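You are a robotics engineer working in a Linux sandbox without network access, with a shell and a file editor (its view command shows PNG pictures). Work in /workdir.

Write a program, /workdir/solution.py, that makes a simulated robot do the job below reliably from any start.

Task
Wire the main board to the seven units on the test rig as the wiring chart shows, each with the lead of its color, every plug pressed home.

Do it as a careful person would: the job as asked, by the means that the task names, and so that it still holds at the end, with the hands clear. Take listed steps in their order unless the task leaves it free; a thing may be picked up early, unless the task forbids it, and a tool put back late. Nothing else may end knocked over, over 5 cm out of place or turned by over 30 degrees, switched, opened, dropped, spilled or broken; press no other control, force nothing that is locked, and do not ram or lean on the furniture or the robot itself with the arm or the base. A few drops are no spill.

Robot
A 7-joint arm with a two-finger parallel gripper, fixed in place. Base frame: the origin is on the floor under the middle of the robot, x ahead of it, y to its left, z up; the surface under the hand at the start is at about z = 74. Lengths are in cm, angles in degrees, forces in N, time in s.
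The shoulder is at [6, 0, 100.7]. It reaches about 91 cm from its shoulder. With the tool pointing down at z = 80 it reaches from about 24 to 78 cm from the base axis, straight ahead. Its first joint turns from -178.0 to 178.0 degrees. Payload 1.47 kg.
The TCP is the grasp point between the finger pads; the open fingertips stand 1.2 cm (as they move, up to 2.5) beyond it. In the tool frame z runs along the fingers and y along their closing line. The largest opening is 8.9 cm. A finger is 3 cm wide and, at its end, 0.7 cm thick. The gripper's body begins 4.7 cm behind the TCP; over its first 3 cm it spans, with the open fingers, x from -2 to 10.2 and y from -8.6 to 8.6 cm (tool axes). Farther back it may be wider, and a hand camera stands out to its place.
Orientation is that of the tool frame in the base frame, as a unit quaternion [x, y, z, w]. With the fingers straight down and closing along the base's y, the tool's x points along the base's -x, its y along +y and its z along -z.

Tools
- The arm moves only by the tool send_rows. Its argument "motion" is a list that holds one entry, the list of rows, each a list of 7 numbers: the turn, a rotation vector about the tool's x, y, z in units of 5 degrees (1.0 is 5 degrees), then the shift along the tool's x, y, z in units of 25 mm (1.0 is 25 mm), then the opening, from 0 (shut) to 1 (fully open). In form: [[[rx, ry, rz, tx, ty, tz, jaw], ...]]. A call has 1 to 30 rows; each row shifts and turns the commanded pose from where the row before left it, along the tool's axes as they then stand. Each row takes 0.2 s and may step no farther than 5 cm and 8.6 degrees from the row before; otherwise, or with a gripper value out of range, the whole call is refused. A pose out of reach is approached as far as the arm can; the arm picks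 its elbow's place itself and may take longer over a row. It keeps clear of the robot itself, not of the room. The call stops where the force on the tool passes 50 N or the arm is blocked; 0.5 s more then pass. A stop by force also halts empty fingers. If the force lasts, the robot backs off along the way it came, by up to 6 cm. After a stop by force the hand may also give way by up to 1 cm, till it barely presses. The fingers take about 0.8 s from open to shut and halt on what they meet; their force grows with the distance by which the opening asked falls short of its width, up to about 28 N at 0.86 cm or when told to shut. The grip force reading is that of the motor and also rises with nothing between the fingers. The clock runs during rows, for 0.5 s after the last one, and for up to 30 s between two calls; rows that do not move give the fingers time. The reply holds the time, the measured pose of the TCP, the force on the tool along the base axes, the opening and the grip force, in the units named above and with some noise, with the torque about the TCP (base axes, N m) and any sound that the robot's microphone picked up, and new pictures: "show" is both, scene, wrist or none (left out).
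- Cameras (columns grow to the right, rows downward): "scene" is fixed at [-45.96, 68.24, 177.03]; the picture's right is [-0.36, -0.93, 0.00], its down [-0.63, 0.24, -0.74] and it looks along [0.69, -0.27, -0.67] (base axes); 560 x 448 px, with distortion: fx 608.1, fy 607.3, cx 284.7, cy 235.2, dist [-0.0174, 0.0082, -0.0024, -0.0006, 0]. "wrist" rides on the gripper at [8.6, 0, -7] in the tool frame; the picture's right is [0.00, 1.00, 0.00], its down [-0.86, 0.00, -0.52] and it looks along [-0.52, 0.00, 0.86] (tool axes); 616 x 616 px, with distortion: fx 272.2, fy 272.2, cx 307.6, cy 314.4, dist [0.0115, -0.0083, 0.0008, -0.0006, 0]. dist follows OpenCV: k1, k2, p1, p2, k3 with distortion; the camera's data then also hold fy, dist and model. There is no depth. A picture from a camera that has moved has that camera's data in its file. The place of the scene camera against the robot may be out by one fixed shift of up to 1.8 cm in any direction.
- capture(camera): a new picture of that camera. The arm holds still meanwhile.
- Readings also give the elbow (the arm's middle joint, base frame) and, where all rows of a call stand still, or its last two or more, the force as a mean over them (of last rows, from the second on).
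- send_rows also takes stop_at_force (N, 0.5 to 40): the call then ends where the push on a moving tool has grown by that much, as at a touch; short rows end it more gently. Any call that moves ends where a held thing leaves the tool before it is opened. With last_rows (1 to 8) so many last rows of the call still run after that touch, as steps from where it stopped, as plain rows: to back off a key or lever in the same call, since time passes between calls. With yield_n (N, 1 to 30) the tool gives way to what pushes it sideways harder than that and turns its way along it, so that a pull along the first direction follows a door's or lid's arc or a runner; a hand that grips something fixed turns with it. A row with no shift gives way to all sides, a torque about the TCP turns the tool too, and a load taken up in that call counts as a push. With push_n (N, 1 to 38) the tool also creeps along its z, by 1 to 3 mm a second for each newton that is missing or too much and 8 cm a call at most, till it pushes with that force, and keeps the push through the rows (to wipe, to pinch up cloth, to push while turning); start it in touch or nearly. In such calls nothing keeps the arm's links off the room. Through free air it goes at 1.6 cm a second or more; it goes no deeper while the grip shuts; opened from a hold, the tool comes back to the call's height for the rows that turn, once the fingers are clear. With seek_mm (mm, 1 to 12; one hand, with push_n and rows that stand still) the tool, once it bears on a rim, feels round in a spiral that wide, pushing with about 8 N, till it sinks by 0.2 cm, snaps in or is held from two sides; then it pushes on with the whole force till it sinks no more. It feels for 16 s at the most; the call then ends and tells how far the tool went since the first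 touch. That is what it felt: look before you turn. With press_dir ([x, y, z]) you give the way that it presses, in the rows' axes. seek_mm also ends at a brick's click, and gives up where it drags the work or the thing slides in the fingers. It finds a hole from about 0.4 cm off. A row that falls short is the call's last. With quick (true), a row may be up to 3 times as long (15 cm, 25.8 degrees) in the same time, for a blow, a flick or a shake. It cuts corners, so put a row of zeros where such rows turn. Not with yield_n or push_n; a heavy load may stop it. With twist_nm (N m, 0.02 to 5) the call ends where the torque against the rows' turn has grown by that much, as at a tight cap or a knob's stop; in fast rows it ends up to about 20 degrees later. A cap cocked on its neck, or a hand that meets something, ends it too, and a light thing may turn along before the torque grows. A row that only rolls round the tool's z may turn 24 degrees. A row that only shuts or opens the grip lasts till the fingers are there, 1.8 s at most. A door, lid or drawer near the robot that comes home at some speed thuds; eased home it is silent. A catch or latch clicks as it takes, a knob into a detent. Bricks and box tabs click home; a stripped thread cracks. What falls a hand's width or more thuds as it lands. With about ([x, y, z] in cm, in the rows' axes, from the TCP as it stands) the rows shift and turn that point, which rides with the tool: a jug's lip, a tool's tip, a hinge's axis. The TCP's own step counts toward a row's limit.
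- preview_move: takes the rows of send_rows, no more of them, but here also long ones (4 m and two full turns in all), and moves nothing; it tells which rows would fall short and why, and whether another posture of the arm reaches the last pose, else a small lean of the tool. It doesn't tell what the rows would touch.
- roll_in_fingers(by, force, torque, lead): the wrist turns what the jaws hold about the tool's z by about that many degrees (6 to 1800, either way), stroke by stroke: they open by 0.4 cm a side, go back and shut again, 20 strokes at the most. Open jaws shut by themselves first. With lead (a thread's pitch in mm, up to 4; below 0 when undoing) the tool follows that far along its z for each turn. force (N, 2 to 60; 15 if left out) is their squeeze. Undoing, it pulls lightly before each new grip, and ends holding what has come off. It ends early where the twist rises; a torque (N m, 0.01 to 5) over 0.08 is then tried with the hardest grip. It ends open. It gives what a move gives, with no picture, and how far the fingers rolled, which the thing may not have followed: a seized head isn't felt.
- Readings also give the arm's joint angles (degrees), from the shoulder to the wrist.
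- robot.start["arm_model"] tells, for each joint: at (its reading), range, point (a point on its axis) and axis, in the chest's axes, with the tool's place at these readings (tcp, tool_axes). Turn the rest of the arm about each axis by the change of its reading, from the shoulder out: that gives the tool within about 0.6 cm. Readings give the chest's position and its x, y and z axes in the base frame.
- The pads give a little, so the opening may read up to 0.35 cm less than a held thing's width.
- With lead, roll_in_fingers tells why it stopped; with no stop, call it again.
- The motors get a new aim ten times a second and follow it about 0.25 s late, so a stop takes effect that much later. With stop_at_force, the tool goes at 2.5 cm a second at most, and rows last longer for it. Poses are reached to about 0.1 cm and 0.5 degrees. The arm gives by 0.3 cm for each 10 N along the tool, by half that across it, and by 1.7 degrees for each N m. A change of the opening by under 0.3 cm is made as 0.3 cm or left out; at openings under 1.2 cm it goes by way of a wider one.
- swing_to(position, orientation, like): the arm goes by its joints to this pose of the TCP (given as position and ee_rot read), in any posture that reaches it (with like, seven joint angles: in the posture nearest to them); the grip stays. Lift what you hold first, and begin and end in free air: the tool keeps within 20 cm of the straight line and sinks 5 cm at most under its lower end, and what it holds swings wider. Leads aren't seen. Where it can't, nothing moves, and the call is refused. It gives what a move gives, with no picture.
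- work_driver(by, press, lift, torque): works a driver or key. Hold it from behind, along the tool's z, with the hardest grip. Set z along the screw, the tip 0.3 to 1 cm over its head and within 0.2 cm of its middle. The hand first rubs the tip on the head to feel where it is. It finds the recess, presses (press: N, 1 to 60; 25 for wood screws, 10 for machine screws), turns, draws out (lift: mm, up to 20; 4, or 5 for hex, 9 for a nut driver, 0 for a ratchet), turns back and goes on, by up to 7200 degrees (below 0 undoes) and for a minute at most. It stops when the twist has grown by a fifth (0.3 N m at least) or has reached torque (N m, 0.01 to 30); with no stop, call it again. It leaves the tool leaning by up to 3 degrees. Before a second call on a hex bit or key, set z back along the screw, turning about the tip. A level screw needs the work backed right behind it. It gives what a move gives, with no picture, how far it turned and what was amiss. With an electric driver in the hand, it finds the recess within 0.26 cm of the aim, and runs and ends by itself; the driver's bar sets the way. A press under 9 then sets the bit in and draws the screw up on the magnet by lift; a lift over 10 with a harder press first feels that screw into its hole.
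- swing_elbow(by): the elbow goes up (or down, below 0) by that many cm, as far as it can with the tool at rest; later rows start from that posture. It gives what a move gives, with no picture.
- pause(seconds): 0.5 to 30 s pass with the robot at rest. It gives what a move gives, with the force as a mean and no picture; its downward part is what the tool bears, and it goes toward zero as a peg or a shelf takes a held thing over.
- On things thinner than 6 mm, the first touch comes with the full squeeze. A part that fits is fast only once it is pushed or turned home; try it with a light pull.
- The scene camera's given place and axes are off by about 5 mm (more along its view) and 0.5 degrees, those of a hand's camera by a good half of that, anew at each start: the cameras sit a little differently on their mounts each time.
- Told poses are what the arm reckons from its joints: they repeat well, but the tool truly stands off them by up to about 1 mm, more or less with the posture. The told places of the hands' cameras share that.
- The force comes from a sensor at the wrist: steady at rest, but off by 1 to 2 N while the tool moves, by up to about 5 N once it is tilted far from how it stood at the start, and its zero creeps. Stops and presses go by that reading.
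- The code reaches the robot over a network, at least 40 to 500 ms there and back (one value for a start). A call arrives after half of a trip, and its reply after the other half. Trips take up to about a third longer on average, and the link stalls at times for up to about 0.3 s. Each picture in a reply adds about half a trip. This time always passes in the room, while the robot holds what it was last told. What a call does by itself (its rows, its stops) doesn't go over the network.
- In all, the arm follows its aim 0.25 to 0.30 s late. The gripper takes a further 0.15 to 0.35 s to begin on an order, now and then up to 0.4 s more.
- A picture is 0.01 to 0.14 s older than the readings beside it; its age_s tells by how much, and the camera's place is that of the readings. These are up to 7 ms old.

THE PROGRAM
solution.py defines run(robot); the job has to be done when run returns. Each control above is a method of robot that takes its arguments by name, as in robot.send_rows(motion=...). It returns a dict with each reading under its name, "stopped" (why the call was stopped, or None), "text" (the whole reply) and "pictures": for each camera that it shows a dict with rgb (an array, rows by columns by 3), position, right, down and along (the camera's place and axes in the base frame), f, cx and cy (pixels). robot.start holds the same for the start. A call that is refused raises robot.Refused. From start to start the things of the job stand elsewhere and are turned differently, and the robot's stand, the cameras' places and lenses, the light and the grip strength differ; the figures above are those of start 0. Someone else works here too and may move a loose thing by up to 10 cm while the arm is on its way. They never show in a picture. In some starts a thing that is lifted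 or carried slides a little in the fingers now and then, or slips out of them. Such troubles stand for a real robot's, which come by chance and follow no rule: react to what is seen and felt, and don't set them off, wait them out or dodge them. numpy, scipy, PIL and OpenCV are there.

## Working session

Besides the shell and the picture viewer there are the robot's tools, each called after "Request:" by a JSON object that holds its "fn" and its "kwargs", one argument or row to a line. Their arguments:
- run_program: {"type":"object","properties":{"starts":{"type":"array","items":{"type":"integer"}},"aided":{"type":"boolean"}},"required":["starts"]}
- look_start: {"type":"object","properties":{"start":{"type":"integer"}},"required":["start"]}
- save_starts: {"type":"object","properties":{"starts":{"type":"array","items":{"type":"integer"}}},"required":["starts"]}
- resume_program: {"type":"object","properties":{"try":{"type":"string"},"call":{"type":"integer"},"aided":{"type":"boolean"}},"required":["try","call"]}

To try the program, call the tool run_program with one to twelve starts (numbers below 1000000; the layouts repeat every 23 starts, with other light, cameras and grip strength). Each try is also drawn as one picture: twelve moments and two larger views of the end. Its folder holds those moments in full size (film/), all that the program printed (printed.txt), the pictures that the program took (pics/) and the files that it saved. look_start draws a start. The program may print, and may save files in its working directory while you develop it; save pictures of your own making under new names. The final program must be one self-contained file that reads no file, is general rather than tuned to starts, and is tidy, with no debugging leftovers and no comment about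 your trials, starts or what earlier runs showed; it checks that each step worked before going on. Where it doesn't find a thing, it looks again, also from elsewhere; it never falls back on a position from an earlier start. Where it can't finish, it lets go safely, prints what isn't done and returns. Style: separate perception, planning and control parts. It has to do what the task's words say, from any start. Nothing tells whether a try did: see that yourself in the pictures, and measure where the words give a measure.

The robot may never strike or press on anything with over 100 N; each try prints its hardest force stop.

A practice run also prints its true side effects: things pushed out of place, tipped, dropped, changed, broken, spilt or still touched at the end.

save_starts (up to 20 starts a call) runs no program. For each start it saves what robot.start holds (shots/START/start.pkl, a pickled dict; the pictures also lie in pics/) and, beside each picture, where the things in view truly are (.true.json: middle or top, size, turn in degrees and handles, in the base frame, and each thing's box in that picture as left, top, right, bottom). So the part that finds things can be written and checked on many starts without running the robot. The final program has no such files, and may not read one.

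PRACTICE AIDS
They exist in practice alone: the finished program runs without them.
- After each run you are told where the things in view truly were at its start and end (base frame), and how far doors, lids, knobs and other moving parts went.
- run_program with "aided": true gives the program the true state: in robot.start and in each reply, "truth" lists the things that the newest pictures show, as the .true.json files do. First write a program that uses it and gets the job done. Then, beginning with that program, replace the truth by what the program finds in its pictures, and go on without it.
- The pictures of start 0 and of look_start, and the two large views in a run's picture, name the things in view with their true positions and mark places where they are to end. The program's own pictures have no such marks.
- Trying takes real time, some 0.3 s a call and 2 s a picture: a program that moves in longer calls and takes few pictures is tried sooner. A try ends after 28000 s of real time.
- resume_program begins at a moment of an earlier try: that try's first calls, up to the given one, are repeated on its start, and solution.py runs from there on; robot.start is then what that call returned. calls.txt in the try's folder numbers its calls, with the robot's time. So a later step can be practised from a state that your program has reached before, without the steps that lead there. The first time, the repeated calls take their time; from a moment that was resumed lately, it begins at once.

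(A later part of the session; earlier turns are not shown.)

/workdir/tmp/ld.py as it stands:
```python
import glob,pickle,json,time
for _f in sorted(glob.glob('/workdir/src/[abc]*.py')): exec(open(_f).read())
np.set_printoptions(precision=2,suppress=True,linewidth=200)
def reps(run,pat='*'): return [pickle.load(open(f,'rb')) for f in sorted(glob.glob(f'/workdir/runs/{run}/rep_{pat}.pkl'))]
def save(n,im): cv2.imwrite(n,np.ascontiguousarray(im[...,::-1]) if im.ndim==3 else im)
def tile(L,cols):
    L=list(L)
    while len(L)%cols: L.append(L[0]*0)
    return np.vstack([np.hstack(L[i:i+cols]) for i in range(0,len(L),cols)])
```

```bash
cd /workdir && cat src/e_job.py
```

```text
# ---------------------------------------------------------------- control: the job

# Places on the bench, in the rig's frame, over which loose leads are looked for.
SIDES, STRIP = ((-36, 6), (36, 6)), (0, -10)
SEARCH_SPOTS = SIDES + (STRIP, (-48, -8), (48, -8), (-44, 24), (44, 24))
# How far the tool leans from square to a plug that is only carried, in order of preference.
CARRYING_LEANS = (20, 0, 40, 60)
# How high the fingers stay over the bench: as low as they can, or clear of a cord beside the plug.
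LOW, OVER_CORDS = 0.17, 0.55
# A seated plug that stands higher than this is pressed again.
PROUD = 0.15
MOST_STEPS = 16

Sighting = namedtuple("Sighting", "pose crowded")


class Record:
    """What is known of one lead."""

    def __init__(self):
        self.plugs = []         # sightings of its free plugs
        self.buried = 0.0       # how much of its cord lies under others
        self.tries = 0          # steps since one of its plugs last went in or came out
        self.steps = 0          # steps in all


class Bench:
    """Looks at the bench and keeps what is known of it."""

    def __init__(self, arm, room):
        self.arm, self.room = arm, room
        self.rig, self.mount, self.leads = None, None, []
        self.seated = {}        # socket: the pose of the plug in it
        self.records = {colour: Record() for colour in (*HUES, "white")}

    def look(self):
        return View(self.arm.picture(), self.mount, self.rig)

    def view(self, target, distance, side=90, tilt=-10, rolls=(0,)):
        """A picture of a place in the rig's frame, from about the direction asked for."""
        facing = heading(self.rig.R[:, 0]) + side
        self.arm.reach_any([gaze(self.rig.out(target), distance + back, facing + aside, tilt + lean, above=15, roll=roll)]
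                           for back in (0, 5) for aside in (0, 25, -25) for lean in (0, -12, 12) for roll in rolls)
        return self.look()

    def find_rig(self, views):
        """Finds the rig and the chart roughly, in these views or else in new ones."""
        for bearing in (0, 40, -40, None):
            self.rig, score = max([(locate_board(view)) for view in views] + [(None, 0)], key=lambda item: item[1])
            if score > 0.3:
                break
            if bearing is None:
                raise Setback("the main board was not found")
            self.arm.reach_any([[gaze(above(45 * level(bearing), 0), 48, bearing, -10)]])
            views = [View(self.arm.picture(camera)) for camera in ("wrist", "scene")]
        furnish(self.room, self.rig)
        chart, score = max((locate_chart(view, self.rig) for view in views), key=lambda item: item[1])
        if score > 0.65:
            put_chart(self.room, chart, 3.0)
        else:
            self.room.put("chart", self.rig.at([0, 14, 0]).turned([1, 0, 0], 60), [-32, 0, -12], [32, 34, 0])

    def survey(self, views, aside):
        """Measures the rig and the camera's mount, and reads the chart; `aside` shifts the viewpoints."""
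        self.find_rig(views)
        top = self.view([aside, 3, 3.7], 24, tilt=-12 + aside)
        self.rig, score = align_row(top, self.rig)
        if score < 0.4:
            raise Setback("the board's sockets were not found")
        front = self.view([aside, 22, 13], 36 - abs(aside) / 2, tilt=-35)
        sides = [self.view([0, 3, 3.7], 22, side + 3 * aside, 25) for side in (0, -90)]
        self.rig, self.mount, slots, agreeing = calibrate([top] + sides, self.rig)
        if agreeing < 3:
            raise Setback("the views of the sockets disagree")
        furnish(self.room, self.rig)
        front.camera = front.told @ self.mount
        chart, score = locate_chart(front, self.rig)
        wiring, sureness = read_chart(front, chart, top, self.rig)
        if score < 0.55 or sureness < 0.2:
            raise Setback("the chart could not be read")
        put_chart(self.room, chart, 0.3)
        self.leads = [Lead(colour, FLAT_BODY if slots[board] + slots[COUNT + place] > 0 else ROUND_BODY, board, COUNT + place)
                      for board, (colour, place) in enumerate(wiring)]

    def in_the_open(self, place, view):
        """Whether a place is on the bench, off the rig, and not hidden from this view."""
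        along, away, _ = self.rig.into(place)
        sight = place + np.linspace(0, 1, 40)[:, None] * (view.camera.p - place)
        return abs(along) < 64 and -26 < away < 42 and self.room.box_gap(sight).min() > 0

    def ends(self, lead):
        """The sockets in which the lead's plugs are seated."""
        return [socket for socket in (lead.board, lead.unit) if socket in self.seated]

    def loose(self, but=None):
        return [lead for lead in self.leads if not self.ends(lead) and lead is not but]

    def scan(self, spot):
        """Updates what is known of the loose leads round a place on the bench."""
        view = self.view([*spot, 0], 39, tilt=-18)
        for lead in self.loose():
            record, others = self.records[lead.colour], self.loose(but=lead)
            seen = lying_plugs(view, lead, self.in_the_open)
            elsewhere = [plug for plug in record.plugs if np.linalg.norm(self.rig.into(plug.pose.p)[:2] - spot) > 22
                         and all(np.linalg.norm(plug.pose.p - pose.p) > 11 for pose in seen)]
            record.plugs = ([Sighting(pose, crowded(view, pose, others)) for pose in seen] + elsewhere)[:2]
            if len(seen) == 2:
                record.buried = buried_length(view, lead, seen, others)

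    def search(self, lead):
        """Looks for a loose lead anew: where it was last seen, in front of the rig, then all over the bench."""
        record = self.records[lead.colour]
        last = [self.rig.into(plug.pose.p)[:2] for plug in record.plugs]
        spots = sorted(SEARCH_SPOTS, key=lambda spot: np.linalg.norm(np.mean(last, axis=0) - spot) if last else spot != STRIP)
        record.plugs, record.buried = [], 0.0
        for count, spot in enumerate(dict.fromkeys([spots[0], STRIP] + spots)):
            with contextlib.suppress(Setback):
                self.scan(spot)
            if len(record.plugs) >= (1 if count else 2):
                return
        raise Setback(f"the {lead.colour} lead was not found")

    def inspect(self, lead, place, side, allowed):
        """The exact pose of the lead's plug nearest to a place, from two close views; None if there is none."""
        for _ in range(3):
            way = self.arm.reach_any(stereo_ways(place, side))
            views = [self.look()]
            self.arm.move(way[1:])
            views.append(self.look())
            found = standing_plugs(views, lead, allowed)
            if not found:
                side += 50
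                continue
            plug = min(found, key=lambda pose: np.linalg.norm(pose.p - place))
            if np.linalg.norm(plug.p - place) < 8:
                return plug
            place = plug.p
        return None

    def loose_plug(self, lead, seen):
        """The exact pose of a loose lead's plug that was seen from afar; it may have been moved since."""
        side = heading(seen.R[:, 2]) + 30 * (self.records[lead.colour].tries % 3)
        plug = self.inspect(lead, seen.p, side,
                            lambda point, view: np.linalg.norm(point - seen.p) < 12 and self.in_the_open(point, view))
        if plug is None:
            raise Setback(f"the {lead.colour} plug is not where it was")
        return plug

    def free_plug(self, lead):
        """The exact pose of a half-connected lead's free plug, in front of the rig or on it; None if it isn't found."""
        record, anchor = self.records[lead.colour], self.seated[self.ends(lead)[0]]
        along = self.rig.into(anchor.p)[0]
        outward = np.sign(anchor.R[:, 0] @ self.rig.R[:, 0] + 0.3 * np.sign(along + 1))
        spots = [(along - 14 * outward, -13, 1), (along + 12 * outward, -13, 1), (along - 9, 3, 3), (along + 9, 3, 3)]
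        for place in [plug.pose.p for plug in record.plugs[:1]] + list(self.rig.out(spots)):
            with contextlib.suppress(Setback):
                plug = self.inspect(lead, place, heading(place - anchor.p) + 40 * (record.tries % 3),
                                    lambda point, view: 2.5 < np.linalg.norm(point - anchor.p) < 32)
                if plug is not None:
                    record.plugs = [Sighting(plug, False)]
                    return plug
        record.plugs = []
        return None

    def clutter(self, lead):
        """The room with the other leads' loose plugs in it."""
        room = Room(self.room.boxes)
        for other in self.loose(but=lead):
            for index, plug in enumerate(self.records[other.colour].plugs):
                put_plug(room, (other.colour, index), other, plug.pose)
        return room

    def tail(self, lead, plug):
        """Where a loose lead's other plug is."""
        others = [other.pose.p for other in self.records[lead.colour].plugs if np.linalg.norm(other.pose.p - plug.p) > 11]
        return others[0] if others else plug.out([0, 0, -28])

    def enter(self, lead, socket, plug):
        self.seated[socket] = plug
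        put_plug(self.room, socket, lead, plug)
        if len(self.ends(lead)) == 2:
            put_arch(self.arm.planner.arches, self.rig, lead)
        self.records[lead.colour].plugs, self.records[lead.colour].tries = [], 0

    def strike(self, lead, socket):
        del self.seated[socket], self.room.boxes[socket]
        self.records[lead.colour].plugs, self.records[lead.colour].tries = [], 0

    def check(self):
        """Looks at the seated plugs. Those that have come out are struck off; those that stand proud are returned."""
        views = []
        for along, distance, tilt in ((-11, 24, -56), (0, 24, -56), (11, 24, -56), (8, 30, -12), (-8, 30, -12)):
            with contextlib.suppress(Setback):
                views.append(self.view([along, 2.5, 5], distance, tilt=tilt, rolls=(0, 180, 90, -90)))
        if len(views) < 2:
            raise Setback("the plugs could not be checked")
        mouths = [(index, slot) for view in views for index, _, slot in spot_mouths(view, self.rig, 0.2)]
        proud = []
        for lead in self.leads:
            for socket in self.ends(lead):
                pose, quality = fit_seated(views, lead, self.seated[socket])
                bare = mouths.count((socket, lead.body is FLAT_BODY))
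                if quality < 0.1 + 0.2 * bare and (bare or lead.colour != "white"):
                    self.strike(lead, socket)
                elif pose.p[2] > self.seated[socket].p[2] + PROUD:
                    proud.append((lead, socket))
        return proud


class Hand:
    """Takes, carries, plugs in and lets go of one plug at a time."""

    def __init__(self, arm, bench):
        self.arm, self.bench = arm, bench
        self.grip = None        # while a plug is in the fingers
        self.trail = []         # the tool's poses since it took the plug off the bench

    def plans(self, lead, plug, leans, floor, ways_for):
        """Grips on a plug, each with a whole tool path that the arm can follow, the safest first."""
        candidates = grips(lead, plug, leans, self.bench.clutter(lead), floor)[:10]
        for reserve, grip in itertools.product((1.5, 0.4), candidates):
            tool = grip.plug @ grip.hold
            if not len(self.arm.planner.starts(self.arm.q, [tool.moved(8 * UP), tool], reserve)):
                continue
            for way in itertools.islice(ways_for(grip), 5):
                path = [tool.moved(8 * UP), tool] + tool_path(grip, way)
                if len(self.arm.planner.starts(self.arm.q, [raised(tool)] + path, reserve)):
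                    yield grip, path, reserve

    def take(self, lead, plug, leans, floor, ways_for):
        """Takes a free plug in a grip and posture that suit one of the ways; tells whether there are any."""
        for grip, path, reserve in itertools.islice(self.plans(lead, plug, leans, floor, ways_for), 4):
            self.arm.opening = grip.opening
            if self.arm.reach(path, reserve):
                self.grasp(lead, grip)
                return True
        return False

    def grasp(self, lead, grip):
        """Closes in on a free plug, following it if it has shifted, and shuts the fingers on it."""
        def followed():
            seen = follow_plug(self.bench.look(), lead, grip.plug, grip.width)
            if seen is None:
                raise Setback(f"the {lead.colour} plug is not where it was")
            return grip._replace(plug=seen)

        self.arm.move([(grip.plug @ grip.hold).moved(2.4 * UP)], step=2.0)
        grip = followed()
        if self.arm.feel(grip.plug @ grip.hold, 0.5, 8):
            raise Setback(f"something is in the way of the {lead.colour} plug")
        grip = followed()
        offset = (grip.plug @ grip.hold).inverse() @ self.arm.pose
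        if np.linalg.norm(offset.p) > 0.2 or angle_between(offset.R, np.eye(3)) > 6:
            self.arm.move([grip.plug @ grip.hold])
        self.shut(lead, grip, 0.17)
        self.trail = [self.arm.pose]

    def take_seated(self, lead, socket, ways_for):
        """Takes hold of a plug in its socket, in a grip and posture that suit one of the ways."""
        for grip in seated_grips(self.bench.rig, lead, socket, self.bench.room):
            tool, self.arm.opening = grip.plug @ grip.hold, grip.opening
            if any(self.arm.reach([tool.at([0, 0, -6]), tool] + tool_path(grip, way)) for way in ways_for(grip)):
                if self.arm.feel(tool, 0.5, 8):
                    self.arm.move(withdrawal(self.arm.pose), step=3.0)
                    continue
                return self.shut(lead, grip, 0.7)
        raise Setback(f"the arm finds no grip on the seated {lead.colour} plug")

    def shut(self, lead, grip, tolerance):
        self.arm.jaws(0)
        if not -0.17 < self.arm.width - grip.width < tolerance:
            raise Setback(f"the fingers did not close squarely on the {lead.colour} plug")
        self.grip = squared(grip, self.arm.pose)

    def carry(self, ways):
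        """Takes the held plug along a way that the arm can follow, to just over its end, and returns that end."""
        ways = list(ways)
        for reserve, way in itertools.product((0.0, -1.5), ways):
            path = tool_path(self.grip, way)
            if self.arm.can_follow(path, reserve):
                poses = subdivide(self.arm.pose, path[:len(way) - 1], 3.0, 8.0)
                try:
                    self.arm.move(poses)
                finally:
                    if self.trail:
                        self.trail += poses[:np.argmin([apart(pose, self.arm.pose) for pose in poses]) + 1]
                if not self.holding():
                    raise Setback("the plug slipped from the fingers")
                return way[-1]
        raise Setback("the arm finds no way on with the plug")

    def holding(self):
        return self.grip is not None and self.arm.width > self.grip.width - 0.25

    def insert(self, seat):
        """Tries the held plug's pin on the socket till it sinks in and is fast; tells whether it snapped home."""
        tool, tip = pressing_pose(seat, self.grip), self.grip.hold.into(PIN_TIP)
        self.arm.move([tool.moved(UP * (PIN_LENGTH + 1.0))], step=2.5)
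        self.arm.feel(tool.moved(UP * 0.3), 0.16, 3)
        clear = UP * (self.arm.pose.p[2] - tool.p[2] + 0.3)
        for offset in pecks():
            aim = tool.moved(seat.R[:, :2] @ offset)
            self.arm.move([self.arm.pose.moved(UP * (aim.p + clear - self.arm.pose.p)), aim.moved(clear)])
            heard = len(self.arm.sounds)
            sunk = self.arm.press(tip, aim.out(tip), seat.R[:, 0])
            if "snap" in self.arm.sounds[heard:]:
                return True
            if sunk > 0.4 and self.arm.holds_fast():
                return False
            if sunk > 0.3 or not self.holding():
                break
        raise Setback("the plug did not go into its socket")

    def press_again(self, lead, socket):
        """Takes a plug that is in its socket and pushes it home."""
        self.take_seated(lead, socket, lambda grip: [[grip.plug]])
        self.arm.press(self.grip.hold.into(PIN_TIP), self.grip.plug.out(PIN_TIP), self.grip.plug.R[:, 0], started=True)
        self.let_go()

    def let_go(self):
        """Opens the fingers and draws them back along their length."""
        self.arm.jaws(self.arm.width + 0.8)
        self.grip, self.trail = None, []
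        self.arm.move(withdrawal(self.arm.pose), step=3.0)

    def set_down(self, tool):
        """Lowers the held plug onto the bench, lets go and lifts the hand."""
        self.arm.feel(tool, 0.5, 4)
        self.arm.jaws(self.arm.width + 1.6)
        self.grip, self.trail = None, []
        self.arm.move([self.arm.pose.moved(3 * UP), raised(self.arm.pose.moved(3 * UP))], step=3.0)

    def recover(self):
        """After a setback: a held plug goes back where it came from, and the hand goes up."""
        with contextlib.suppress(Setback):
            if self.holding() and self.trail:
                if len(self.trail) > 1:
                    self.arm.move([self.arm.pose.moved(2 * UP)], step=1.0)
                    self.arm.move(self.trail[:0:-1])
                return self.set_down(self.trail[0])
        with contextlib.suppress(Setback):
            if self.arm.opening < 0.1:
                self.arm.jaws(max(self.arm.width + 1.0, 2.4))
            self.grip, self.trail = None, []
            if self.arm.pose.p[2] < BENCH_Z + 10:
                self.arm.move([self.arm.pose.at([0, 0, -1.5]).moved(2 * UP)], step=1.5)
            self.arm.rise()


class Job:
    """Surveys the rig and connects the leads one by one."""

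    def __init__(self, robot):
        self.start_views = [View(picture) for picture in robot.start["pictures"].values()]
        self.room = Room()
        self.arm = Arm(robot, self.room)
        self.bench = Bench(self.arm, self.room)
        self.hand = Hand(self.arm, self.bench)

    def plug_in(self, lead, socket, ways_for):
        seat = self.hand.carry(ways_for(self.hand.grip))
        home = self.hand.insert(seat)
        self.bench.enter(lead, socket, seat)
        self.hand.let_go()
        if not home:
            self.hand.press_again(lead, socket)

    def lay_down(self, lead, ways_for):
        """Lays the held plug down in front of the rig, from where it is easy to take."""
        end = self.hand.carry(ways_for(self.hand.grip))
        self.hand.set_down(end @ self.hand.grip.hold)
        self.bench.records[lead.colour].plugs = [Sighting(end, False)]

    def connect_board(self, lead):
        """Plugs a loose lead into the board, or lays it out first where neither plug can go there directly."""
        bench, record = self.bench, self.bench.records[lead.colour]
        if record.tries or not record.plugs:
            bench.search(lead)

        def lifted(grip):
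            return hoist(bench.rig, grip.plug, bench.tail(lead, grip.plug))

        def to_board(grip):
            return ways_to_board(bench.rig, lead, grip, lifted(grip), self.room, record.tries < 3)

        def to_bench(grip):
            return ways_to_bench(bench.rig, lead, grip, lifted(grip))

        plugs = sorted(record.plugs, key=lambda plug: (plug.crowded, (-1) ** (record.tries // 2) * -plug.pose.R[:, 2] @ plug.pose.p))
        options = [(plug, plugging_leans(plug.pose), LOW, to_board) for plug in plugs
                   if record.tries % 3 < 2 and not (plug.crowded and record.tries % 3 == 0)]
        options += [(plug, CARRYING_LEANS, OVER_CORDS if plug.crowded else LOW, to_bench) for plug in plugs]
        for plug, leans, floor, ways_for in options:
            if any(self.hand.plans(lead, plug.pose, leans, floor, ways_for)):
                if self.hand.take(lead, bench.loose_plug(lead, plug.pose), leans, floor, ways_for):
                    return self.plug_in(lead, lead.board, to_board) if ways_for is to_board else self.lay_down(lead, to_bench)
        raise Setback(f"no plug of the {lead.colour} lead can be taken")

    def connect_other_end(self, lead, anchor):
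        """Takes a half-connected lead's free plug to its socket, or else to a better place, or else starts over."""
        bench, tries = self.bench, self.bench.records[lead.colour].tries
        socket = lead.board + lead.unit - anchor

        def across(grip):
            return ways_across(bench.rig, lead, grip, anchor, socket, self.room, tries < 3)

        def aside(grip):
            return ways_aside(bench.rig, lead, grip, anchor)

        plug = bench.free_plug(lead) if tries % 8 < 7 else None
        if plug is not None:
            if tries % 3 < 2 and self.hand.take(lead, plug, plugging_leans(plug), LOW, across):
                return self.plug_in(lead, socket, across)
            if self.hand.take(lead, plug, CARRYING_LEANS, OVER_CORDS if tries else LOW, aside):
                return self.lay_down(lead, aside)
        self.start_over(lead, anchor)

    def start_over(self, lead, socket):
        """Pulls a half-connected lead out again and lays it out in front of the rig."""
        def to_bench(grip):
            return ways_to_bench(self.bench.rig, lead, grip, hoist(self.bench.rig, grip.plug, grip.plug.p))

        self.hand.take_seated(lead, socket, to_bench)
        self.bench.strike(lead, socket)
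        self.lay_down(lead, to_bench)

    def next_lead(self):
        """A half-connected lead first, then one that lies in the way; the row is filled from its middle outward."""
        bench = self.bench
        filled = {socket for socket in bench.seated if socket < COUNT}

        def order(lead):
            record = bench.records[lead.colour]
            astray = any(abs(bench.rig.into(plug.pose.p)[0]) < 19 for plug in record.plugs)
            gap = bool(filled) and not filled & {lead.board - 1, lead.board + 1}
            hindered = record.buried > 0.25 or all(plug.crowded for plug in record.plugs)
            return not bench.ends(lead), record.tries // 4, not astray, gap, abs(lead.board - COUNT // 2) + 1.2 * hindered

        return min((lead for lead in self.unfinished() if bench.records[lead.colour].steps < MOST_STEPS),
                   key=order, default=None)

    def unfinished(self):
        return [lead for lead in self.bench.leads if len(self.bench.ends(lead)) < 2]

    @contextlib.contextmanager
    def attempt(self, subject):
        """Runs a step; after a setback the hand lets go safely."""
        try:
            yield
        except Setback as setback:
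            print(f"{subject}: {setback}")
            self.hand.recover()

    def connect_all(self):
        bench, stale = self.bench, set(SIDES)
        while (lead := self.next_lead()) is not None:
            record, ends, heard = bench.records[lead.colour], bench.ends(lead), len(self.arm.sounds)
            if stale and not ends:
                with self.attempt("bench"):
                    bench.scan(stale.pop())
                continue
            places = [bench.rig.into(plug.pose.p)[0] for plug in record.plugs] if not ends else []
            stale |= {side for side in SIDES if any(abs(along - side[0]) < 18 for along in places)}
            with self.attempt(f"{lead.colour} lead"):
                self.connect_other_end(lead, ends[0]) if ends else self.connect_board(lead)
            record.steps += 1
            record.tries += ends == bench.ends(lead)
            if "pop" in self.arm.sounds[heard:]:
                with self.attempt("check"):
                    bench.check()

    def finish(self):
        """Connects all leads, then checks and mends till every plug is home; returns the plugs that are not."""
        proud = []
        for _ in range(4):
            for lead, socket in sorted(proud, key=lambda item: -item[1]):
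                with self.attempt(f"{lead.colour} plug"):
                    self.hand.press_again(lead, socket)
            self.connect_all()
            with self.attempt("check"):
                proud = self.bench.check()
                if not proud and self.next_lead() is None:
                    break
        return proud

    def work(self):
        for aside in (0, 5, -5, 9):
            with self.attempt("rig"):
                self.bench.survey(self.start_views if aside in (0, 5) else [], aside)
                break
        else:
            return print("Not done: no lead is connected.")
        for lead, socket in self.finish():
            print(f"Not sure: a {lead.colour} plug may not be quite home.")
        for lead in self.unfinished():
            print(f"Not done: the {lead.colour} lead from J{lead.board + 1}.")


def run(robot):
    Job(robot).work()
```

```bash
cd /workdir && cat tmp/dev.py && cat tmp/fake.py && cat tmp/lg.sh tmp/ev.py && ls runs | tail -40 && nproc
```

```text
# ---- practice instrumentation (never part of the final file)
import pickle as _pk, time as _time
np.set_printoptions(precision=2,suppress=True,linewidth=220)
_S=dict(t=0,truth=[],job=None,n=0,call=0,press=None)
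def _ypr(R):
    z=R[:,2]; y=heading(z); p=-np.degrees(np.arcsin(z[2])); r=heading((plug_axes(y,p).T@R)[:,0]); return np.array([y,p,r]).round(0)
def _pl(P):
    r=_S['job'].bench.rig; P=r.inverse()@P; return f'{P.p.round(1)} {_ypr(P.R)}'
def _log(*a):
    s=f"[{_S['call']} {_S['t']:.0f}s] "+' '.join(str(x) for x in a)
    open('log.txt','a').write(s+'\n')
def _truth(colour,P):
    c=[t for t in _S['truth'] if t['name']==colour+' plug']
    if not c: return ''
    t=min(c,key=lambda t:np.linalg.norm(t['centre']-P.p)); y=_ypr(P.R)
    return f"| err {P.into(t['centre'])} dpitch {90-t['tilt']-y[1]:.0f}"
class _Rob:
    def __init__(s,r): s.r=r; s.start=r.start; s.Refused=r.Refused
    def __getattr__(s,n):
        def f(**k):
            if n=='preview_move':
                rep=s.r.preview_move(**k)
                if 'short' in rep['text']: _log('  preview',rep['text'][:150])
                return rep
            _S['call']+=1
            try: rep=getattr(s.r,n)(**k)
            except s.r.Refused as e:
                _log('REFUSED',n,str(e)[:150],np.round(k.get('like',[]))); _S['call']-=1; raise
            _S['t']=rep.get('time',_S['t']); _S['last']=rep
            if rep.get('truth') is not None and rep.get('pictures'): _S['truth']=rep['truth']
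            if n=='capture':
                _S['n']+=1; p=dict(rep['pictures'][k['camera']]); p['rgb']=cv2.imencode('.png',p['rgb'])[1]
                j=_S['job']; b=j.bench; _pk.dump(dict(pic=p,truth=rep.get('truth'),mount=b.mount and tuple(b.mount),rig=b.rig and tuple(b.rig),tool=tuple(j.arm.pose),
                    seated={k:tuple(v) for k,v in b.seated.items()},grip=j.hand.grip and (tuple(j.hand.grip.hold),j.hand.grip.width)),open(f"v{_S['call']:03d}.pkl",'wb'))
            elif n=='swing_to':
                off=np.abs(np.array(rep['joint angles'])-k['like']).max().round()
                if off>12 or rep.get('stopped'): _log('  swing',np.round(k['like']),'off',off,rep.get('stopped'))
            if _S['press'] is not None and 'mean force' in rep: _S['press'].append((rep['position'][2],rep['mean force'][2],(rep.get('heard') or '')+('r%+.0f'%(5*k['motion'][0][0][1]) if abs(k['motion'][0][0][1])>.01 else '')))
            elif 'out of reach' in rep['text']: _log('  SHORT',rep['text'].split('out of reach')[1][30:170])
            elif (rep.get('stopped') and 'stop_at_force' not in k) or rep.get('heard'):
                _log('  >',(rep.get('stopped') or '')[:110],'heard',rep.get('heard'),'F',rep.get('ft_force'),'w',rep.get('width'))
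            return rep
        return f
def _wrap(cls,name,pre=None,post=None):
    g=getattr(cls,name)
    def f(self,*a,**k):
        if pre: pre(self,*a,**k)
        try: r=g(self,*a,**k)
        except Setback as e:
            _S['press']=None
            if not getattr(e,'_l',0): e._l=1; _log('SETBACK',name,str(e)[:200],'w',_S['job'].arm.width,'q',_S['job'].arm.q.round())
            raise
        if post: post(self,r,*a,**k)
        return r
    setattr(cls,name,f)
def _gr(g): return f'lean {np.degrees(np.arctan2(g.hold.R[2,2],-g.hold.R[0,2])):.0f} w {g.width:.1f} open {g.opening:.1f} tipx {g.hold.out([-1.5,0,FINGER_REACH])[0]:.2f}'
def _inhand(self):
    if 'truth' in _S['last'] or _LOOK: self.bench.look(); return _truth(_S['lead'].colour,self.arm.pose@self.grip.hold.inverse())
    return ''
_LOOK=True
def _pressed(s,r,tip,aim,*a,**k):
    P=_S['press']; _S['press']=None; z0=aim[2]-(s.pose.R@tip)[2]; _log('   press',' '.join(f'{z-z0:.2f}/{f-P[0][1]:.0f}{h}' for z,f,h in P[1:-1]))
_wrap(Bench,'survey',post=lambda s,r,*a:_log('rig',s.rig.p,round(heading(s.rig.R[:,0]),1),'mount',s.mount.p,np.degrees(rotvec(s.mount.R)),'grip',_S['last'].get('gripper_force'),''.join(f'{l.colour[0]}{l.unit-7}{"f" if l.body is FLAT_BODY else ""} ' for l in s.leads)))
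_wrap(Bench,'scan',post=lambda s,r,spot:_log('scan',spot,' '.join(l.colour+':'+''.join('(%.0f,%.0f%s)'%(*s.rig.into(p.pose.p)[:2],'c'*int(p.crowded)) for p in s.records[l.colour].plugs)+(f'b{s.records[l.colour].buried:.1f}' if s.records[l.colour].buried>.05 else '') for l in s.loose() if any(np.linalg.norm(s.rig.into(p.pose.p)[:2]-spot)<30 for p in s.records[l.colour].plugs))))
_wrap(Bench,'inspect',post=lambda s,r,lead,*a:_log('  inspect',lead.colour,*((_pl(r),f'h {hover(lead,r):.1f}',_truth(lead.colour,r)) if r else ('NONE',s.rig.into(a[0]).round()))))
_wrap(Bench,'search'); _wrap(Bench,'check',pre=lambda s:_S.update(fits=[]),post=lambda s,r:_log('check',' '.join(_S['fits']),'| proud',[k for _,k in r],'out',[k for k in range(14) if k not in s.seated]))
_fs=fit_seated
def fit_seated(views,lead,seat):
    P,q=_fs(views,lead,seat); k=np.argmin(np.linalg.norm(_S['job'].bench.rig.out(SOCKETS)-seat.p,axis=1))
    t=[t for t in _S['truth'] if t['name']==lead.colour+' plug' and np.linalg.norm(t['centre']-seat.p)<1.5]
    _S['fits'].append(f"{lead.colour[:2]}{'JU'[k//7]} q{q:.1f} h{P.p[2]-seat.p[2]:.2f}"+(f"({t[0]['centre'][2]-74-SOCKETS[k,2]-1.2+1e-6:.1f}/{t[0]['tilt']})" if t else '')); return P,q
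_wrap(Hand,'take',post=lambda s,r,*a:r or _log('  no grip'))
_wrap(Hand,'take_seated',post=lambda s,r,lead,k,w:_log('  took seated',lead.colour,k,_gr(s.grip),'side',round(attitude(s.bench.rig.inverse()@s.grip.plug)[0]),'width',s.arm.width))
_wrap(Arm,'feel',post=lambda s,r,g,st,f:r and f>5 and _log('  FELT',(s.pose.p-g.p),_S['last']['ft_force']))
_wrap(Hand,'grasp',post=lambda s,r,lead,g:_log('  grasped',_gr(s.grip),'width',s.arm.width,'N',_S['last'].get('gripper_force'),_truth(lead.colour,s.grip.plug)))
_wrap(Hand,'carry',post=lambda s,r,w:_log('  carried side',round(attitude(s.bench.rig.inverse()@r)[0]),'w',s.arm.width,_inhand(s)))
_wrap(Arm,'press',pre=lambda *a,**k:_S.update(press=[]),post=_pressed)
_wrap(Arm,'holds_fast',post=lambda s,r:_log('   holds',r))
_wrap(Hand,'insert',post=lambda s,r,seat:_log('  HOME' if r else '  IN','off',seat.into((s.arm.pose@s.grip.hold.inverse()).out([0,0,2.1]))-[0,0,2.1]))
for _n in ('connect_board','connect_other_end','start_over','lay_down'): _wrap(Job,_n,pre=lambda s,lead,*a,_n=_n:(_S.update(lead=lead),_log('==',_n,lead.colour)))
def run(robot):
    job=Job(_Rob(robot)); _S['job']=job; t=_time.process_time()
    try: job.work()
    finally:
        _log('end',sorted(job.bench.seated),'sounds',job.arm.sounds,'cpu',round(_time.process_time()-t)); print('seated',len(job.bench.seated),'time',_S['t'])
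import sys,glob,pickle,json,time
for _f in sorted(glob.glob('/workdir/src/[a-e]*.py')): exec(open(_f).read())
np.set_printoptions(precision=1,suppress=True,linewidth=220)
W=[('blue',0,0,1),('red',0,1,0),('purple',1,2,4),('yellow',0,3,3),('white',1,4,2),('green',1,5,6),('orange',0,6,5)]
LEADS=[Lead(c,FLAT_BODY if f else ROUND_BODY,j,7+u) for c,f,j,u in W]
class Fake:
    class Refused(Exception): pass
    def __init__(s,st): s.start=st; s.k=Kinematics(st); s.q=np.array(st['joint angles']); s.t=0; s.w=8.9; s.nsw=0; s.maxq4=0
    def pose(s): p,R=s.k.forward(s.q[None])[:2]; return Pose(p[0],R[0])
    def rep(s):
        P=s.pose(); return {'position':P.p,'ee_rot':Rotation.from_matrix(P.R).as_quat(),'joint angles':s.q,'ft_force':[0,0,0],'width':s.w,'stopped':None,'heard':'snap','text':''}
    def preview_move(s,motion): return {'text':''}
    def send_rows(s,motion,**k):
        P=s.pose()
        for r in motion[0]:
            P=P@Pose(np.array(r[3:6])*2.5,from_rotvec(np.radians(np.array(r[:3])*5))); s.q=s.k.inverse(P,s.q[None],4)[0][0]; s.t+=.2
        s.t+=.8; s.w=max(r[6]*8.9,s.grip); return s.rep()
    def swing_to(s,position,orientation,like):
        s.t+=1.3+np.abs(s.q-like).max()/55; s.q=np.array(like); s.nsw+=1; s.maxq4=max(s.maxq4,like[3]); return s.rep()
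def layout(k,rng):
    st=pickle.load(open(f'/workdir/shots/{k}/start.pkl','rb')); v=View(st['pictures']['scene']); rig,_=locate_board(v); ch,sc=locate_chart(v,rig)
    t=json.load(open(glob.glob(f'/workdir/shots/{k}/pics/*scene*.true.json')[0])); t=t if isinstance(t,list) else t.get('things',t)
    loose={}
    for l in LEADS:
        P=[np.array(x['centre']) for x in t if x['name']==l.colour+' plug']
        if len(P)<2:
            u=-rng.uniform(28,48); v0=rng.uniform(-17,2); P=[rig.out([u,v0,.7]),rig.out([u+rng.normal(0,3),v0+28.4,.7])]
        loose[l.colour]=[Pose(a,plug_axes(heading(a-b)+rng.normal(0,6))) for a,b in (P,P[::-1])]
    return st,rig,ch,loose
def survey(s,*a):
    s.rig=T[1]; furnish(s.room,s.rig); put_chart(s.room,T[2],3.0)
    s.view([0, 3, 3.7], 24, tilt=-12); s.view([0, 22, 13], 36, tilt=-35); [s.view([0, 3, 3.7], 22, side, 25) for side in (0, -90)]
    put_chart(s.room,T[2],.3); s.leads=LEADS
    for c,P in T[3].items(): s.records[c].plugs=[Sighting(p,False) for p in P]
def scan(s,spot):
    s.view([*spot,0],39,tilt=-18)
    for c,P in T[3].items(): s.records[c].plugs=[Sighting(p,False) for p in P]
def inspect(s,lead,place,side,reach):
    way=s.arm.reach_any(stereo_ways(place,side)); s.arm.move(way[1:])
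    if lead.board in s.seated:
        place=s.rig.out(np.r_[s.rig.into(place)[:2],1])
        r=rng; pitch=r.uniform(0,30); P=Pose(place+[r.normal(0,1.5),r.normal(0,1.5),0],plug_axes(heading(place-s.seated[lead.board].p)+r.normal(0,20),pitch,r.uniform(0,180) if pitch>12 else 90*r.integers(2)))
        return P.moved(-UP*hover(lead,P))
    P=min(T[3][lead.colour],key=lambda p:np.linalg.norm(p.p-place)); return P.moved(-UP*hover(lead,P))
Bench.survey,Bench.scan,Bench.inspect=survey,scan,inspect
_shut,_carry=Hand.shut,Hand.carry
def shut(s,lead,grip,t): f.grip=grip.width; s.lead=lead; _shut(s,lead,grip,t)
def carry(s,ways):
    e=_carry(s,ways); l=s.lead; grip=s.grip
    if e.p[2]<77: T[3][l.colour]=[e.moved([0,0,-.15]),e.at([0,0,-28]).turned([1,0,0],180).moved([0,0,-.15])]
    out.append(f"{l.colour[:3]}{'B' if l.board in s.bench.seated else 'A' if e.p[2]>77 else 'R'}:{np.degrees(np.arctan2(grip.hold.R[2,2],-grip.hold.R[0,2])):.0f}/{wrap(attitude(s.bench.rig.inverse()@e)[0]):.0f}"); return e
Hand.shut,Hand.carry=shut,carry
follow_plug=lambda v,l,p,w:p
Bench.look=lambda s:None
spot_mouths=lambda *a:[]
fit_seated=lambda v,l,seat:(seat.moved(UP*(rng.random()<.15)),1)
_ts=Hand.take_seated
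def ts(s,lead,k,w): _ts(s,lead,k,w); g=s.grip; out.append(f"P{k}:{np.degrees(np.arctan2(g.hold.R[2,2],-g.hold.R[0,2])):.0f}/{wrap(attitude(s.bench.rig.inverse()@g.plug)[0]):.0f}")
Hand.take_seated=ts
_lg=Bench.view
def lg(s,t,d,*a,**k):
    _lg(s,t,d,*a,**k)
    if 'rolls' in k and k['tilt']<-40 and 0: c=s.rig.inverse()@s.arm.pose; out.extend([f"{c.out(CAMERA).round()}{c.R[2,0]:.1f}",'|'])
Bench.view=lg
if __name__=='__main__':
  for k in map(int,sys.argv[1:]):
    rng=np.random.default_rng(k); T=layout(k%12,rng); f=Fake(T[0]); f.grip=0; j=Job(f); t=time.time(); out=[]
    try: j.work()
    except Setback as e: print('!!',e)
    print(k,'seated',len(j.bench.seated),f'sim {f.t:.0f} real {time.time()-t:.0f} swings {f.nsw} q4 {f.maxq4:.0f}',' '.join(out),flush=True)
#!/bin/bash
# lg.sh RUN FROM TO : compact log between call numbers
awk -v a=$2 -v b=$3 '{n=substr($1,2)+0; if(n>=a&&n<=b) print}' /workdir/runs/$1/log.txt | sed -E 's/ [0-9]+s\]//; s/^\[//; s/ +/ /g; s/\[ /[/g; s/ q \[.*//; s/ \| err/ e/; s/dpitch/dp/; s/width/W/; s/N 2[0-9.]+//; s/connect_//' | cut -c1-${4:-170}
import re,sys,glob
for run in sys.argv[1:]:
    out=[];cur='';np_=0;last=None;rock=''
    for l in open(f'/workdir/runs/{run}/log.txt'):
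        if not l.startswith('[') or '] ' not in l: continue
        n=l[1:].split()[0]; t=l.split('] ',1)[1].strip(); e=None
        if t.startswith('== '):
            _,k,c=t.split()
            if k.startswith('connect'): cur=c[:2]+('A' if 'board' in k else 'B'); np_=0; side=''; rock=''
            else: e={'lay_down':'lay','start_over':'OVER'}[k]
        elif t.startswith('grasped'): lean=t.split()[2]
        elif t.startswith('carried'): side=f'{lean}/{(int(t.split()[2])+180)%360-180}'
        elif t.startswith('press'): np_+=1; rock='r'*t.count('r-4')
        elif t.startswith('HOME'): out.append(f'{cur}:{side}'+(f'x{np_}' if np_>1 else '')+rock)
        elif t.startswith('IN'): e=f'IN({side},x{np_})'
        elif t.startswith('SETBACK'): e='!'+re.sub(r'.*(not found|squarely|in the way|left the tool|not where|no way on|not go|slipped|limit at \d+|short|no grip|no pose|can be taken).*',r'\1',t).replace(' ','_')[:20]
        elif t.startswith('>') and ('heard pop' in t or 'thud' in t): e=re.search(r'heard ([a-z, ]+) F',t)[1].replace(' ','').upper()
        elif t.startswith('no grip'): e='nogrip'
        elif t.startswith('SHORT'): e='SHORT'
        elif t.startswith('preview'): e='pv'
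        elif t.startswith('took'): e='P'+t.split()[3]; cur=''
        elif 'NONE' in t: e='none'
        if e and (cur,e)!=last: out.append(f'{n}.{cur}{e}')
        if e: last=(cur,e)
    print(run[4:],' '.join(out))
002_start1
003_start1
004_start1
005_start0
005_start1
005_start11
005_start4
006_start11
007_start0
007_start1
007_start11
008_start11
009_start11
010_start11
011_start11
012_start11
013_start0
013_start1
013_start11
013_start3
014_start1
015_start0
015_start1
015_start10
015_start11
015_start2
015_start3
015_start4
015_start5
015_start6
015_start7
015_start8
015_start9
016_start0
017_start0
017_start1
017_start8
018_start4
2
```

View /workdir/start0/pics/000_scene.png

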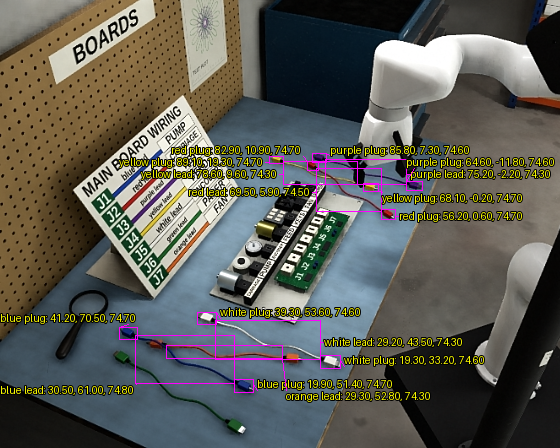

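```bash
cd /workdir && python tmp/ev.py 015_start{0,1,2,3,4,5,6,7,8,9,10,11} | cut -c1-900; ls runs/015_start2 | head -20; cat tmp/s1.py
```

```text
start0 puA:68/-180 puB:56/-180 98.yeAlay yeA:68/0 yeB:59/-90r whA:68/0x2 215.whAPOP 245.puBnogrip 245.puBOVER 251.P2 251.lay 252.POP,THUD 252.!left_the_tool 288.whB!not_where 300.whBnogrip 300.whBOVER 306.P4 306.lay 307.POP whA:68/0 377.whB!squarely whB:64/-180r 420.grAlay grA:68/0 grB:62/-180 514.puA!not_found 584.orAlay orA:68/0 orB:61/-90r reA:68/-180 708.reB!in_the_way reB:50/-90 blA:68/-180x8rr blB:56/-90r 892.puA!not_found 1065.P5 1138.P3
start1 puA:68/-180 puB:53/0r 92.yeAlay yeA:68/0 yeB:65/-90r 168.yeBPOP 202.yeBnone 222.yeBnogrip 231.yeBlay 252.yeB!squarely 270.yeBlay 317.yeBIN(56/-90,x1) 325.P10 whA:68/0x5 whB:59/-180x12rrr 677.grA!not_go grA:68/0 730.grBnogrip 730.grBOVER 735.P5 735.lay 736.POP 776.yeBnone 794.yeBnogrip 794.yeBOVER 800.P3 800.lay 801.POP 837.yeAlay 847.yeApv 861.yeA!in_the_way 881.yeAlay 948.yeA!not_go 950.yeASHORT 953.grATHUD 963.grAlay grA:68/0 grB:57/-90x2r reA:68/-180 reB:55/-90 blA:68/-180 blB:62/-90r orA:68/0 orB:57/-90 1259.yeA!not_found 1344.yeAPOP 1344.yeA!limit_at_127
start2 puA:68/-180 puB:56/0 yeA:50/0 yeB:61/-90x2rr whA:56/0x2 whB:58/-180x2r reA:68/-180 reB:56/-90 grA:68/0 grB:59/0 blA:68/-180 blB:54/-90 orA:68/0 orB:66/-90
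start3 whA:56/0 whB:59/-180 96.yeAlay yeA:68/-180 yeB:61/-90 186.grAlay grA:68/0 246.grB!no_way_on grB:62/-180 294.puAlay 301.puATHUD,THUD 307.puApv 319.puA!not_found orA:62/0 orB:60/-90rrrr reA:67/-180 reB:57/-90r blA:68/-180 blB:55/-90r 851.P12 866.P5 897.P12
start4 yeA:62/0 yeB:61/-90 puA:68/-180x2r 133.puBnogrip 143.puB!squarely puB:54/-90 whA:68/0 whB:61/-180x5r 293.grAlay grA:68/0 grB:58/-90 reA:68/-180 reB:57/-90 blA:68/-180 483.blB!SETBACK_inspect_the_ 501.blBnone blB:52/-90 orA:68/0 592.orBnone 643.orBOVER 648.P6 648.lay 649.POP 692.orAnone 692.orA!not_where 728.orAnone 728.orA!not_where 765.orAnone 765.orA!not_where orA:68/0 orB:68/-90
start5 puA:68/-180 puB:55/-90 96.yeAlay yeA:68/0 yeB:63/-90r 191.whA!left_the_tool whA:63/0 whB:58/-180x4 reA:68/-180x2r reB:59/-90r grA:50/0 grB:64/-180 blA:68/-180 484.blB!in_the_way 515.blBlay blB:50/-90 orA:68/0 orB:57/-90rrr
start6 whA:62/0 whB:58/-180 88.yeAlay yeA:68/-180 yeB:62/-90 166.grAnogrip 178.grAlay grA:68/0 grB:57/-180x2rr 280.puAlay puA:68/-180 puB:48/-90r reA:68/-180 reB:64/-90r blA:68/-180 blB:55/-90 orA:68/0 orB:58/-90
start7 puA:68/-180 puB:56/-90 93.yeAlay yeA:68/0 yeB:58/-90r whA:62/0 whB:55/-180 grA:68/0 grB:57/-90 orA:68/0 346.orB!in_the_way 369.orBlay orB:62/-90 421.reAlay reA:68/-180 480.reB!in_the_way reB:63/-90 blA:68/-180 564.blB!in_the_way 595.blBlay blB:50/-90
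start8 puA:68/-180x7 puB:56/-180x2 155.yeAlay yeA:68/0 yeB:58/-90 whA:56/0 266.whAPOP 293.puBnogrip 293.puBOVER 299.P2 299.lay 300.POP 327.whBnogrip 327.whBOVER 332.P4 332.lay 333.POP whA:68/0 635.whB!not_go whB:54/-180rr 683.puAlay 704.puA!no_way_on 719.puA!not_where puA:68/-180 puB:68/0x2 reA:68/-180 reB:61/-90x2 888.grAlay grA:68/0 grB:59/-90x2rr blA:68/-180 blB:60/-90x2 orA:68/0 orB:57/-90x2rr 1170.yeBnone 1217.yeBOVER 1223.P3 1223.lay 1224.POP,POP,POP,POP,POP,THUD 1225.!slipped 1229.THUD,THUD 1252.puBnogrip 1252.puBOVER 1257.P2 1257.lay 1258.POP 1296.puA!not_where 1318.puAlay 1341.puA!not_where 1370.yeA!squarely yeA:68/0 yeB:67/-90 1461.whAnone 1461.whA!not_where 1482.whA!not_found puA:50/-180r 1577.puBnone puB:48/-90 1647.whA!not_found
start9 puA:68/-180 puB:58/-90 104.yeAlay yeA:68/0 yeB:63/-90 190.whAlay 212.whA!no_way_on 233.whAlay whA:68/0 whB:61/-180 315.grAlay grA:50/-90 370.grBnogrip 376.grBlay grB:53/-90 reA:68/-180 reB:69/-90 blA:68/-180 blB:51/-90 orA:68/0 orB:62/-90
start10 yeA:68/0x2 yeB:53/-90 puA:68/-180 puB:55/-90 whA:50/0x3 whB:62/-180x4 285.grA!no_way_on grA:67/0x5 grB:62/-180x4 420.grBPOP puB:51/-90 orA:68/0x5 orB:58/-90r 588.reAlay 648.reA!not_go 670.reAlay reA:68/-180 reB:56/-90r blA:68/-180 blB:58/-90x3
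start11 puA:68/-180 puB:62/-90r 97.yeAlay yeA:68/0 yeB:64/-90r 182.whAlay whA:68/0 whB:62/-90x10 358.grAlay grA:68/0 grB:58/-90 reA:50/-180 reB:58/-90r blA:68/-180 blB:55/-90 orA:68/0 orB:56/-90
calls.txt
film
film.png
log.txt
pics
printed.txt
solution.py
v003.pkl
v005.pkl
v007.pkl
v009.pkl
v014.pkl
v018.pkl
v020.pkl
v022.pkl
v025.pkl
v027.pkl
v031.pkl
v049.pkl
v051.pkl
exec(open('/workdir/tmp/t10.py').read())
import sys
out=sys.argv[1]; cols=int(sys.argv[2]); sc=float(sys.argv[3]); L=[]
for a in sys.argv[4:]:
    run,ns=a.split(':')
    for n in ns.split(','):
        V=vs(run); n=int(n); n=V[n] if n<0 else max(k for k in V if k<=n)
        im=cv2.resize(loadv(run,n).rgb[...,::-1].copy(),None,fx=sc,fy=sc,interpolation=cv2.INTER_AREA if sc<1 else cv2.INTER_CUBIC)
        cv2.putText(im,f'{run[-7:]} {n}',(3,14),0,0.5,(0,255,255),1); L.append(im)
while len(L)%cols: L.append(L[0]*0)
cv2.imwrite(out,np.vstack([np.hstack(L[i:i+cols]) for i in range(0,len(L),cols)]))
```

```bash
cd /workdir && cat tmp/t10.py | head -40; python tmp/s1.py tmp/o.png 3 0.8 015_start2:-5,-4,-1 015_start7:-5,-3,-2; tmp/lg.sh 015_start2 0 300 190
```

```text
exec(open('/workdir/tmp/ld.py').read())
W=[('blue',0,0,1),('red',0,1,0),('purple',1,2,4),('yellow',0,3,3),('white',1,4,2),('green',1,5,6),('orange',0,6,5)]
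LEADS={c:Lead(c,FLAT_BODY if f else ROUND_BODY,j,7+u) for c,f,j,u in W}
def overlay(view,lead,pose,h=2.9,size=240):
    c=view.project(pose.p); s=view.scale(pose.p)*h; k=size/(2*s)
    M=np.array([[k,0,size/2-k*c[0]],[0,k,size/2-k*c[1]]]); im=cv2.warpAffine(view.rgb,M,(size,size),flags=cv2.INTER_CUBIC)
    C=np.array(list(itertools.product((-1,1),repeat=3))); P=view.project(pose.out(C*lead.body))@M[:,:2].T+M[:,2]
    for i,j in itertools.combinations(range(8),2):
        if abs(C[i]-C[j]).sum()==2: cv2.line(im,tuple(P[i].round().astype(int).tolist()),tuple(P[j].round().astype(int).tolist()),(0,255,255),1)
    P=view.project(pose.out([[0,0,1.2],[0,0,2.2]]))@M[:,:2].T+M[:,2]; cv2.line(im,*[tuple(p.round().astype(int).tolist()) for p in P],(255,0,255),1)
    return im
def ypr(R):
    z=R[:,2]; y=heading(z); p=-np.degrees(np.arcsin(z[2])); r=heading((plug_axes(y,p).T@R)[:,0]); return np.array([y,p,r]).round(1)
def loadv(run,n):
    d=pickle.load(open(f'/workdir/runs/{run}/v{n:03d}.pkl','rb')); p=d['pic']; p['rgb']=cv2.imdecode(p['rgb'],1)
    v=View(p,d['mount'] and Pose(*d['mount']),d['rig'] and Pose(*d['rig'])); v.truth=d['truth'] or []; v.rig=d['rig'] and Pose(*d['rig']); v.tool=Pose(*d['tool']); return v
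def vs(run): return sorted(int(f.split('/v')[-1][:-4]) for f in glob.glob(f'/workdir/runs/{run}/v*.pkl'))
def layer_ov(view,lead,pose,size=240):
    import copy; v=copy.copy(view); L=view.layers(lead.colour); v.rgb=(np.dstack([L[...,0],L[...,0],np.maximum(L[...,0],L[...,1])])*255).astype(np.uint8); return overlay(v,lead,pose,size=size)
9 rig [44.68 -9.11 74.08] -89.8 mount [0.17 -0.08 -0.1 ] [-0.11 -0.22 0.04] grip None b1 r0 p4f y3 w2f g6f o5 
14 scan (36, 6) red:(31,21)(32,-7) purple:(39,-14)(46,14) yellow:(24,-15c)(27,14c)
18 scan (-36, 6) blue:(-32,23)(-29,-6) white:(-29,16c)(-25,-12) green:(-54,-6)(-44,21) orange:(-36,11c)(-37,-18c)
18 == board purple
22 inspect purple [45.7 14.3 0.5] [75. -0. 0.] h 0.0 e [0. -0.12 0.02] dp 0
28 grasped lean 68 w 1.8 open 3.4 tipx -0.50 W 1.79  e [-0. -0.06 0.02] dp 0
31 carried side 180 w 1.79 e [0.11 -0.01 0.13] dp -4
44 press 0.86/1 0.69/4 0.50/7 0.45/11 0.40/14 0.34/18 -0.05/13snap -0.06/21
44 HOME off [0.04 0.04 0.03]
46 == other_end purple
51 inspect purple [16.1 -10.4 0.9] [-52. 16. 2.] h 0.0 e [-0.04 0.11 -0.01] dp 1
57 grasped lean 56 w 1.8 open 3.4 tipx -0.92 W 1.83  e [-0.04 0.15 -0.01] dp 0
59 carried side 0 w 1.83 e [-0.1 0.05 0.02] dp -3
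73 press 0.94/0 0.76/2 0.65/5 0.50/9 0.43/12 0.37/16 -0.00/14snap -0.02/19 -0.05/23
73 HOME off [0.03 -0.03 0.03]
77 scan (36, 6) red:(31,21)(32,-8) yellow:(24,-15)(27,14)
77 == board yellow
83 inspect yellow [26.9 13.8 0.6] [82. -0. 0.] h 0.0 e [0. -0.11 0.07] dp 0
92 grasped lean 50 w 1.4 open 2.3 tipx -0.46 W 1.44  e [-0. -0.19 0.12] dp 0
95 carried side 0 w 1.4 e [-0.04 0.04 0.11] dp -1
108 press 0.95/1 0.77/5 0.67/8 0.48/10 0.40/15 0.00/10snap -0.01/16 -0.03/20
108 HOME off [-0.03 -0. -0.03]
110 == other_end yellow
115 inspect yellow [-16.9 -11.7 1.1] [-110. 26. -2.] h 0.0 e [-0.06 0.01 0.06] dp -1
122 grasped lean 61 w 1.4 open 3.0 tipx -1.00 W 1.4  e [-0.12 0.1 0.19] dp -13
124 carried side -90 w 1.4 e [-0.12 -0.05 0.21] dp -14
135 press 0.99/0 0.98/4 0.97/9 0.96/11 0.96/16 0.95/20
150 press 1.15/1 1.07/4 1.00/5 0.95/8 0.90/12 0.92/15 0.91/20 0.90/23 0.62/21r-4 0.03/18snapr-4 0.03/19 0.02/25
150 HOME off [0.02 0.12 -0.07]
155 scan (36, 6) red:(31,21)(32,-7)
155 == board white
160 inspect white [-24.7 -12.1 0.5] [-80. -0. 0.] h 0.0 e [0. 0.06 -0.06] dp 0
169 grasped lean 56 w 1.8 open 3.4 tipx -0.38 W 1.83  e [-0. 0.07 0. ] dp 0
172 carried side 0 w 1.79 e [0.01 -0.03 0.05] dp -4
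182 press 0.97/0 0.89/5 0.88/10 0.86/15 0.83/22
194 press 0.90/0 0.73/3 0.65/6 0.51/10 0.45/14 0.34/18 -0.01/13snap -0.02/19 -0.09/23
194 HOME off [0.02 -0.01 0.04]
196 == other_end white
201 inspect white [-16.2 -10.2 1. ] [-135. 21. -7.] h 0.0 e [-0.07 0.08 0.09] dp 1
209 grasped lean 58 w 1.8 open 3.4 tipx -0.77 W 1.83  e [-0.07 0.08 0.08] dp -1
211 carried side 180 w 1.83 e [-0.02 -0. 0.12] dp -4
221 press 1.04/0 0.85/2 0.77/5 0.75/11 0.74/17
234 press 1.12/1 0.96/3 0.86/6 0.85/12 0.84/18 0.84/22 0.51/18r-4 0.11/14snap 0.10/19 0.08/24
234 HOME off [-0.09 0.06 -0.11]
238 scan (-36, 6) blue:(-32,23)(-29,-6) green:(-54,-6)(-44,21) orange:(-36,11)(-37,-18)
238 == board red
242 inspect red [30.7 21.1 0.6] [90. -0. 0.] h 0.0 e [0. -0.12 0.09] dp 0
250 grasped lean 68 w 1.4 open 3.0 tipx -0.49 W 1.4  e [-0. -0.06 0.06] dp 0
253 carried side 180 w 1.4 e [-0.04 0.05 0.08] dp -2
267 press 0.97/0 0.81/4 0.69/6 0.58/8 0.53/12 0.45/15 0.04/13snap 0.02/18 0.00/22
267 HOME off [0.09 0.04 -0.06]
269 == other_end red
274 inspect red [6.3 -13. 1. ] [-97. 16. 4.] h 0.0 e [-0.02 0.1 0.07] dp -1
280 grasped lean 56 w 1.4 open 3.0 tipx -0.97 W 1.4  e [-0.01 0.19 0.1 ] dp -1
282 carried side -90 w 1.4 e [-0.01 0.02 0.16] dp -2
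298 press 1.00/-0 0.85/2 0.77/4 0.67/7 0.56/9 0.50/12 0.38/14 -0.02/12snap -0.02/17 -0.03/20 -0.04/25
298 HOME off [-0.05 0.05 -0.04]
```

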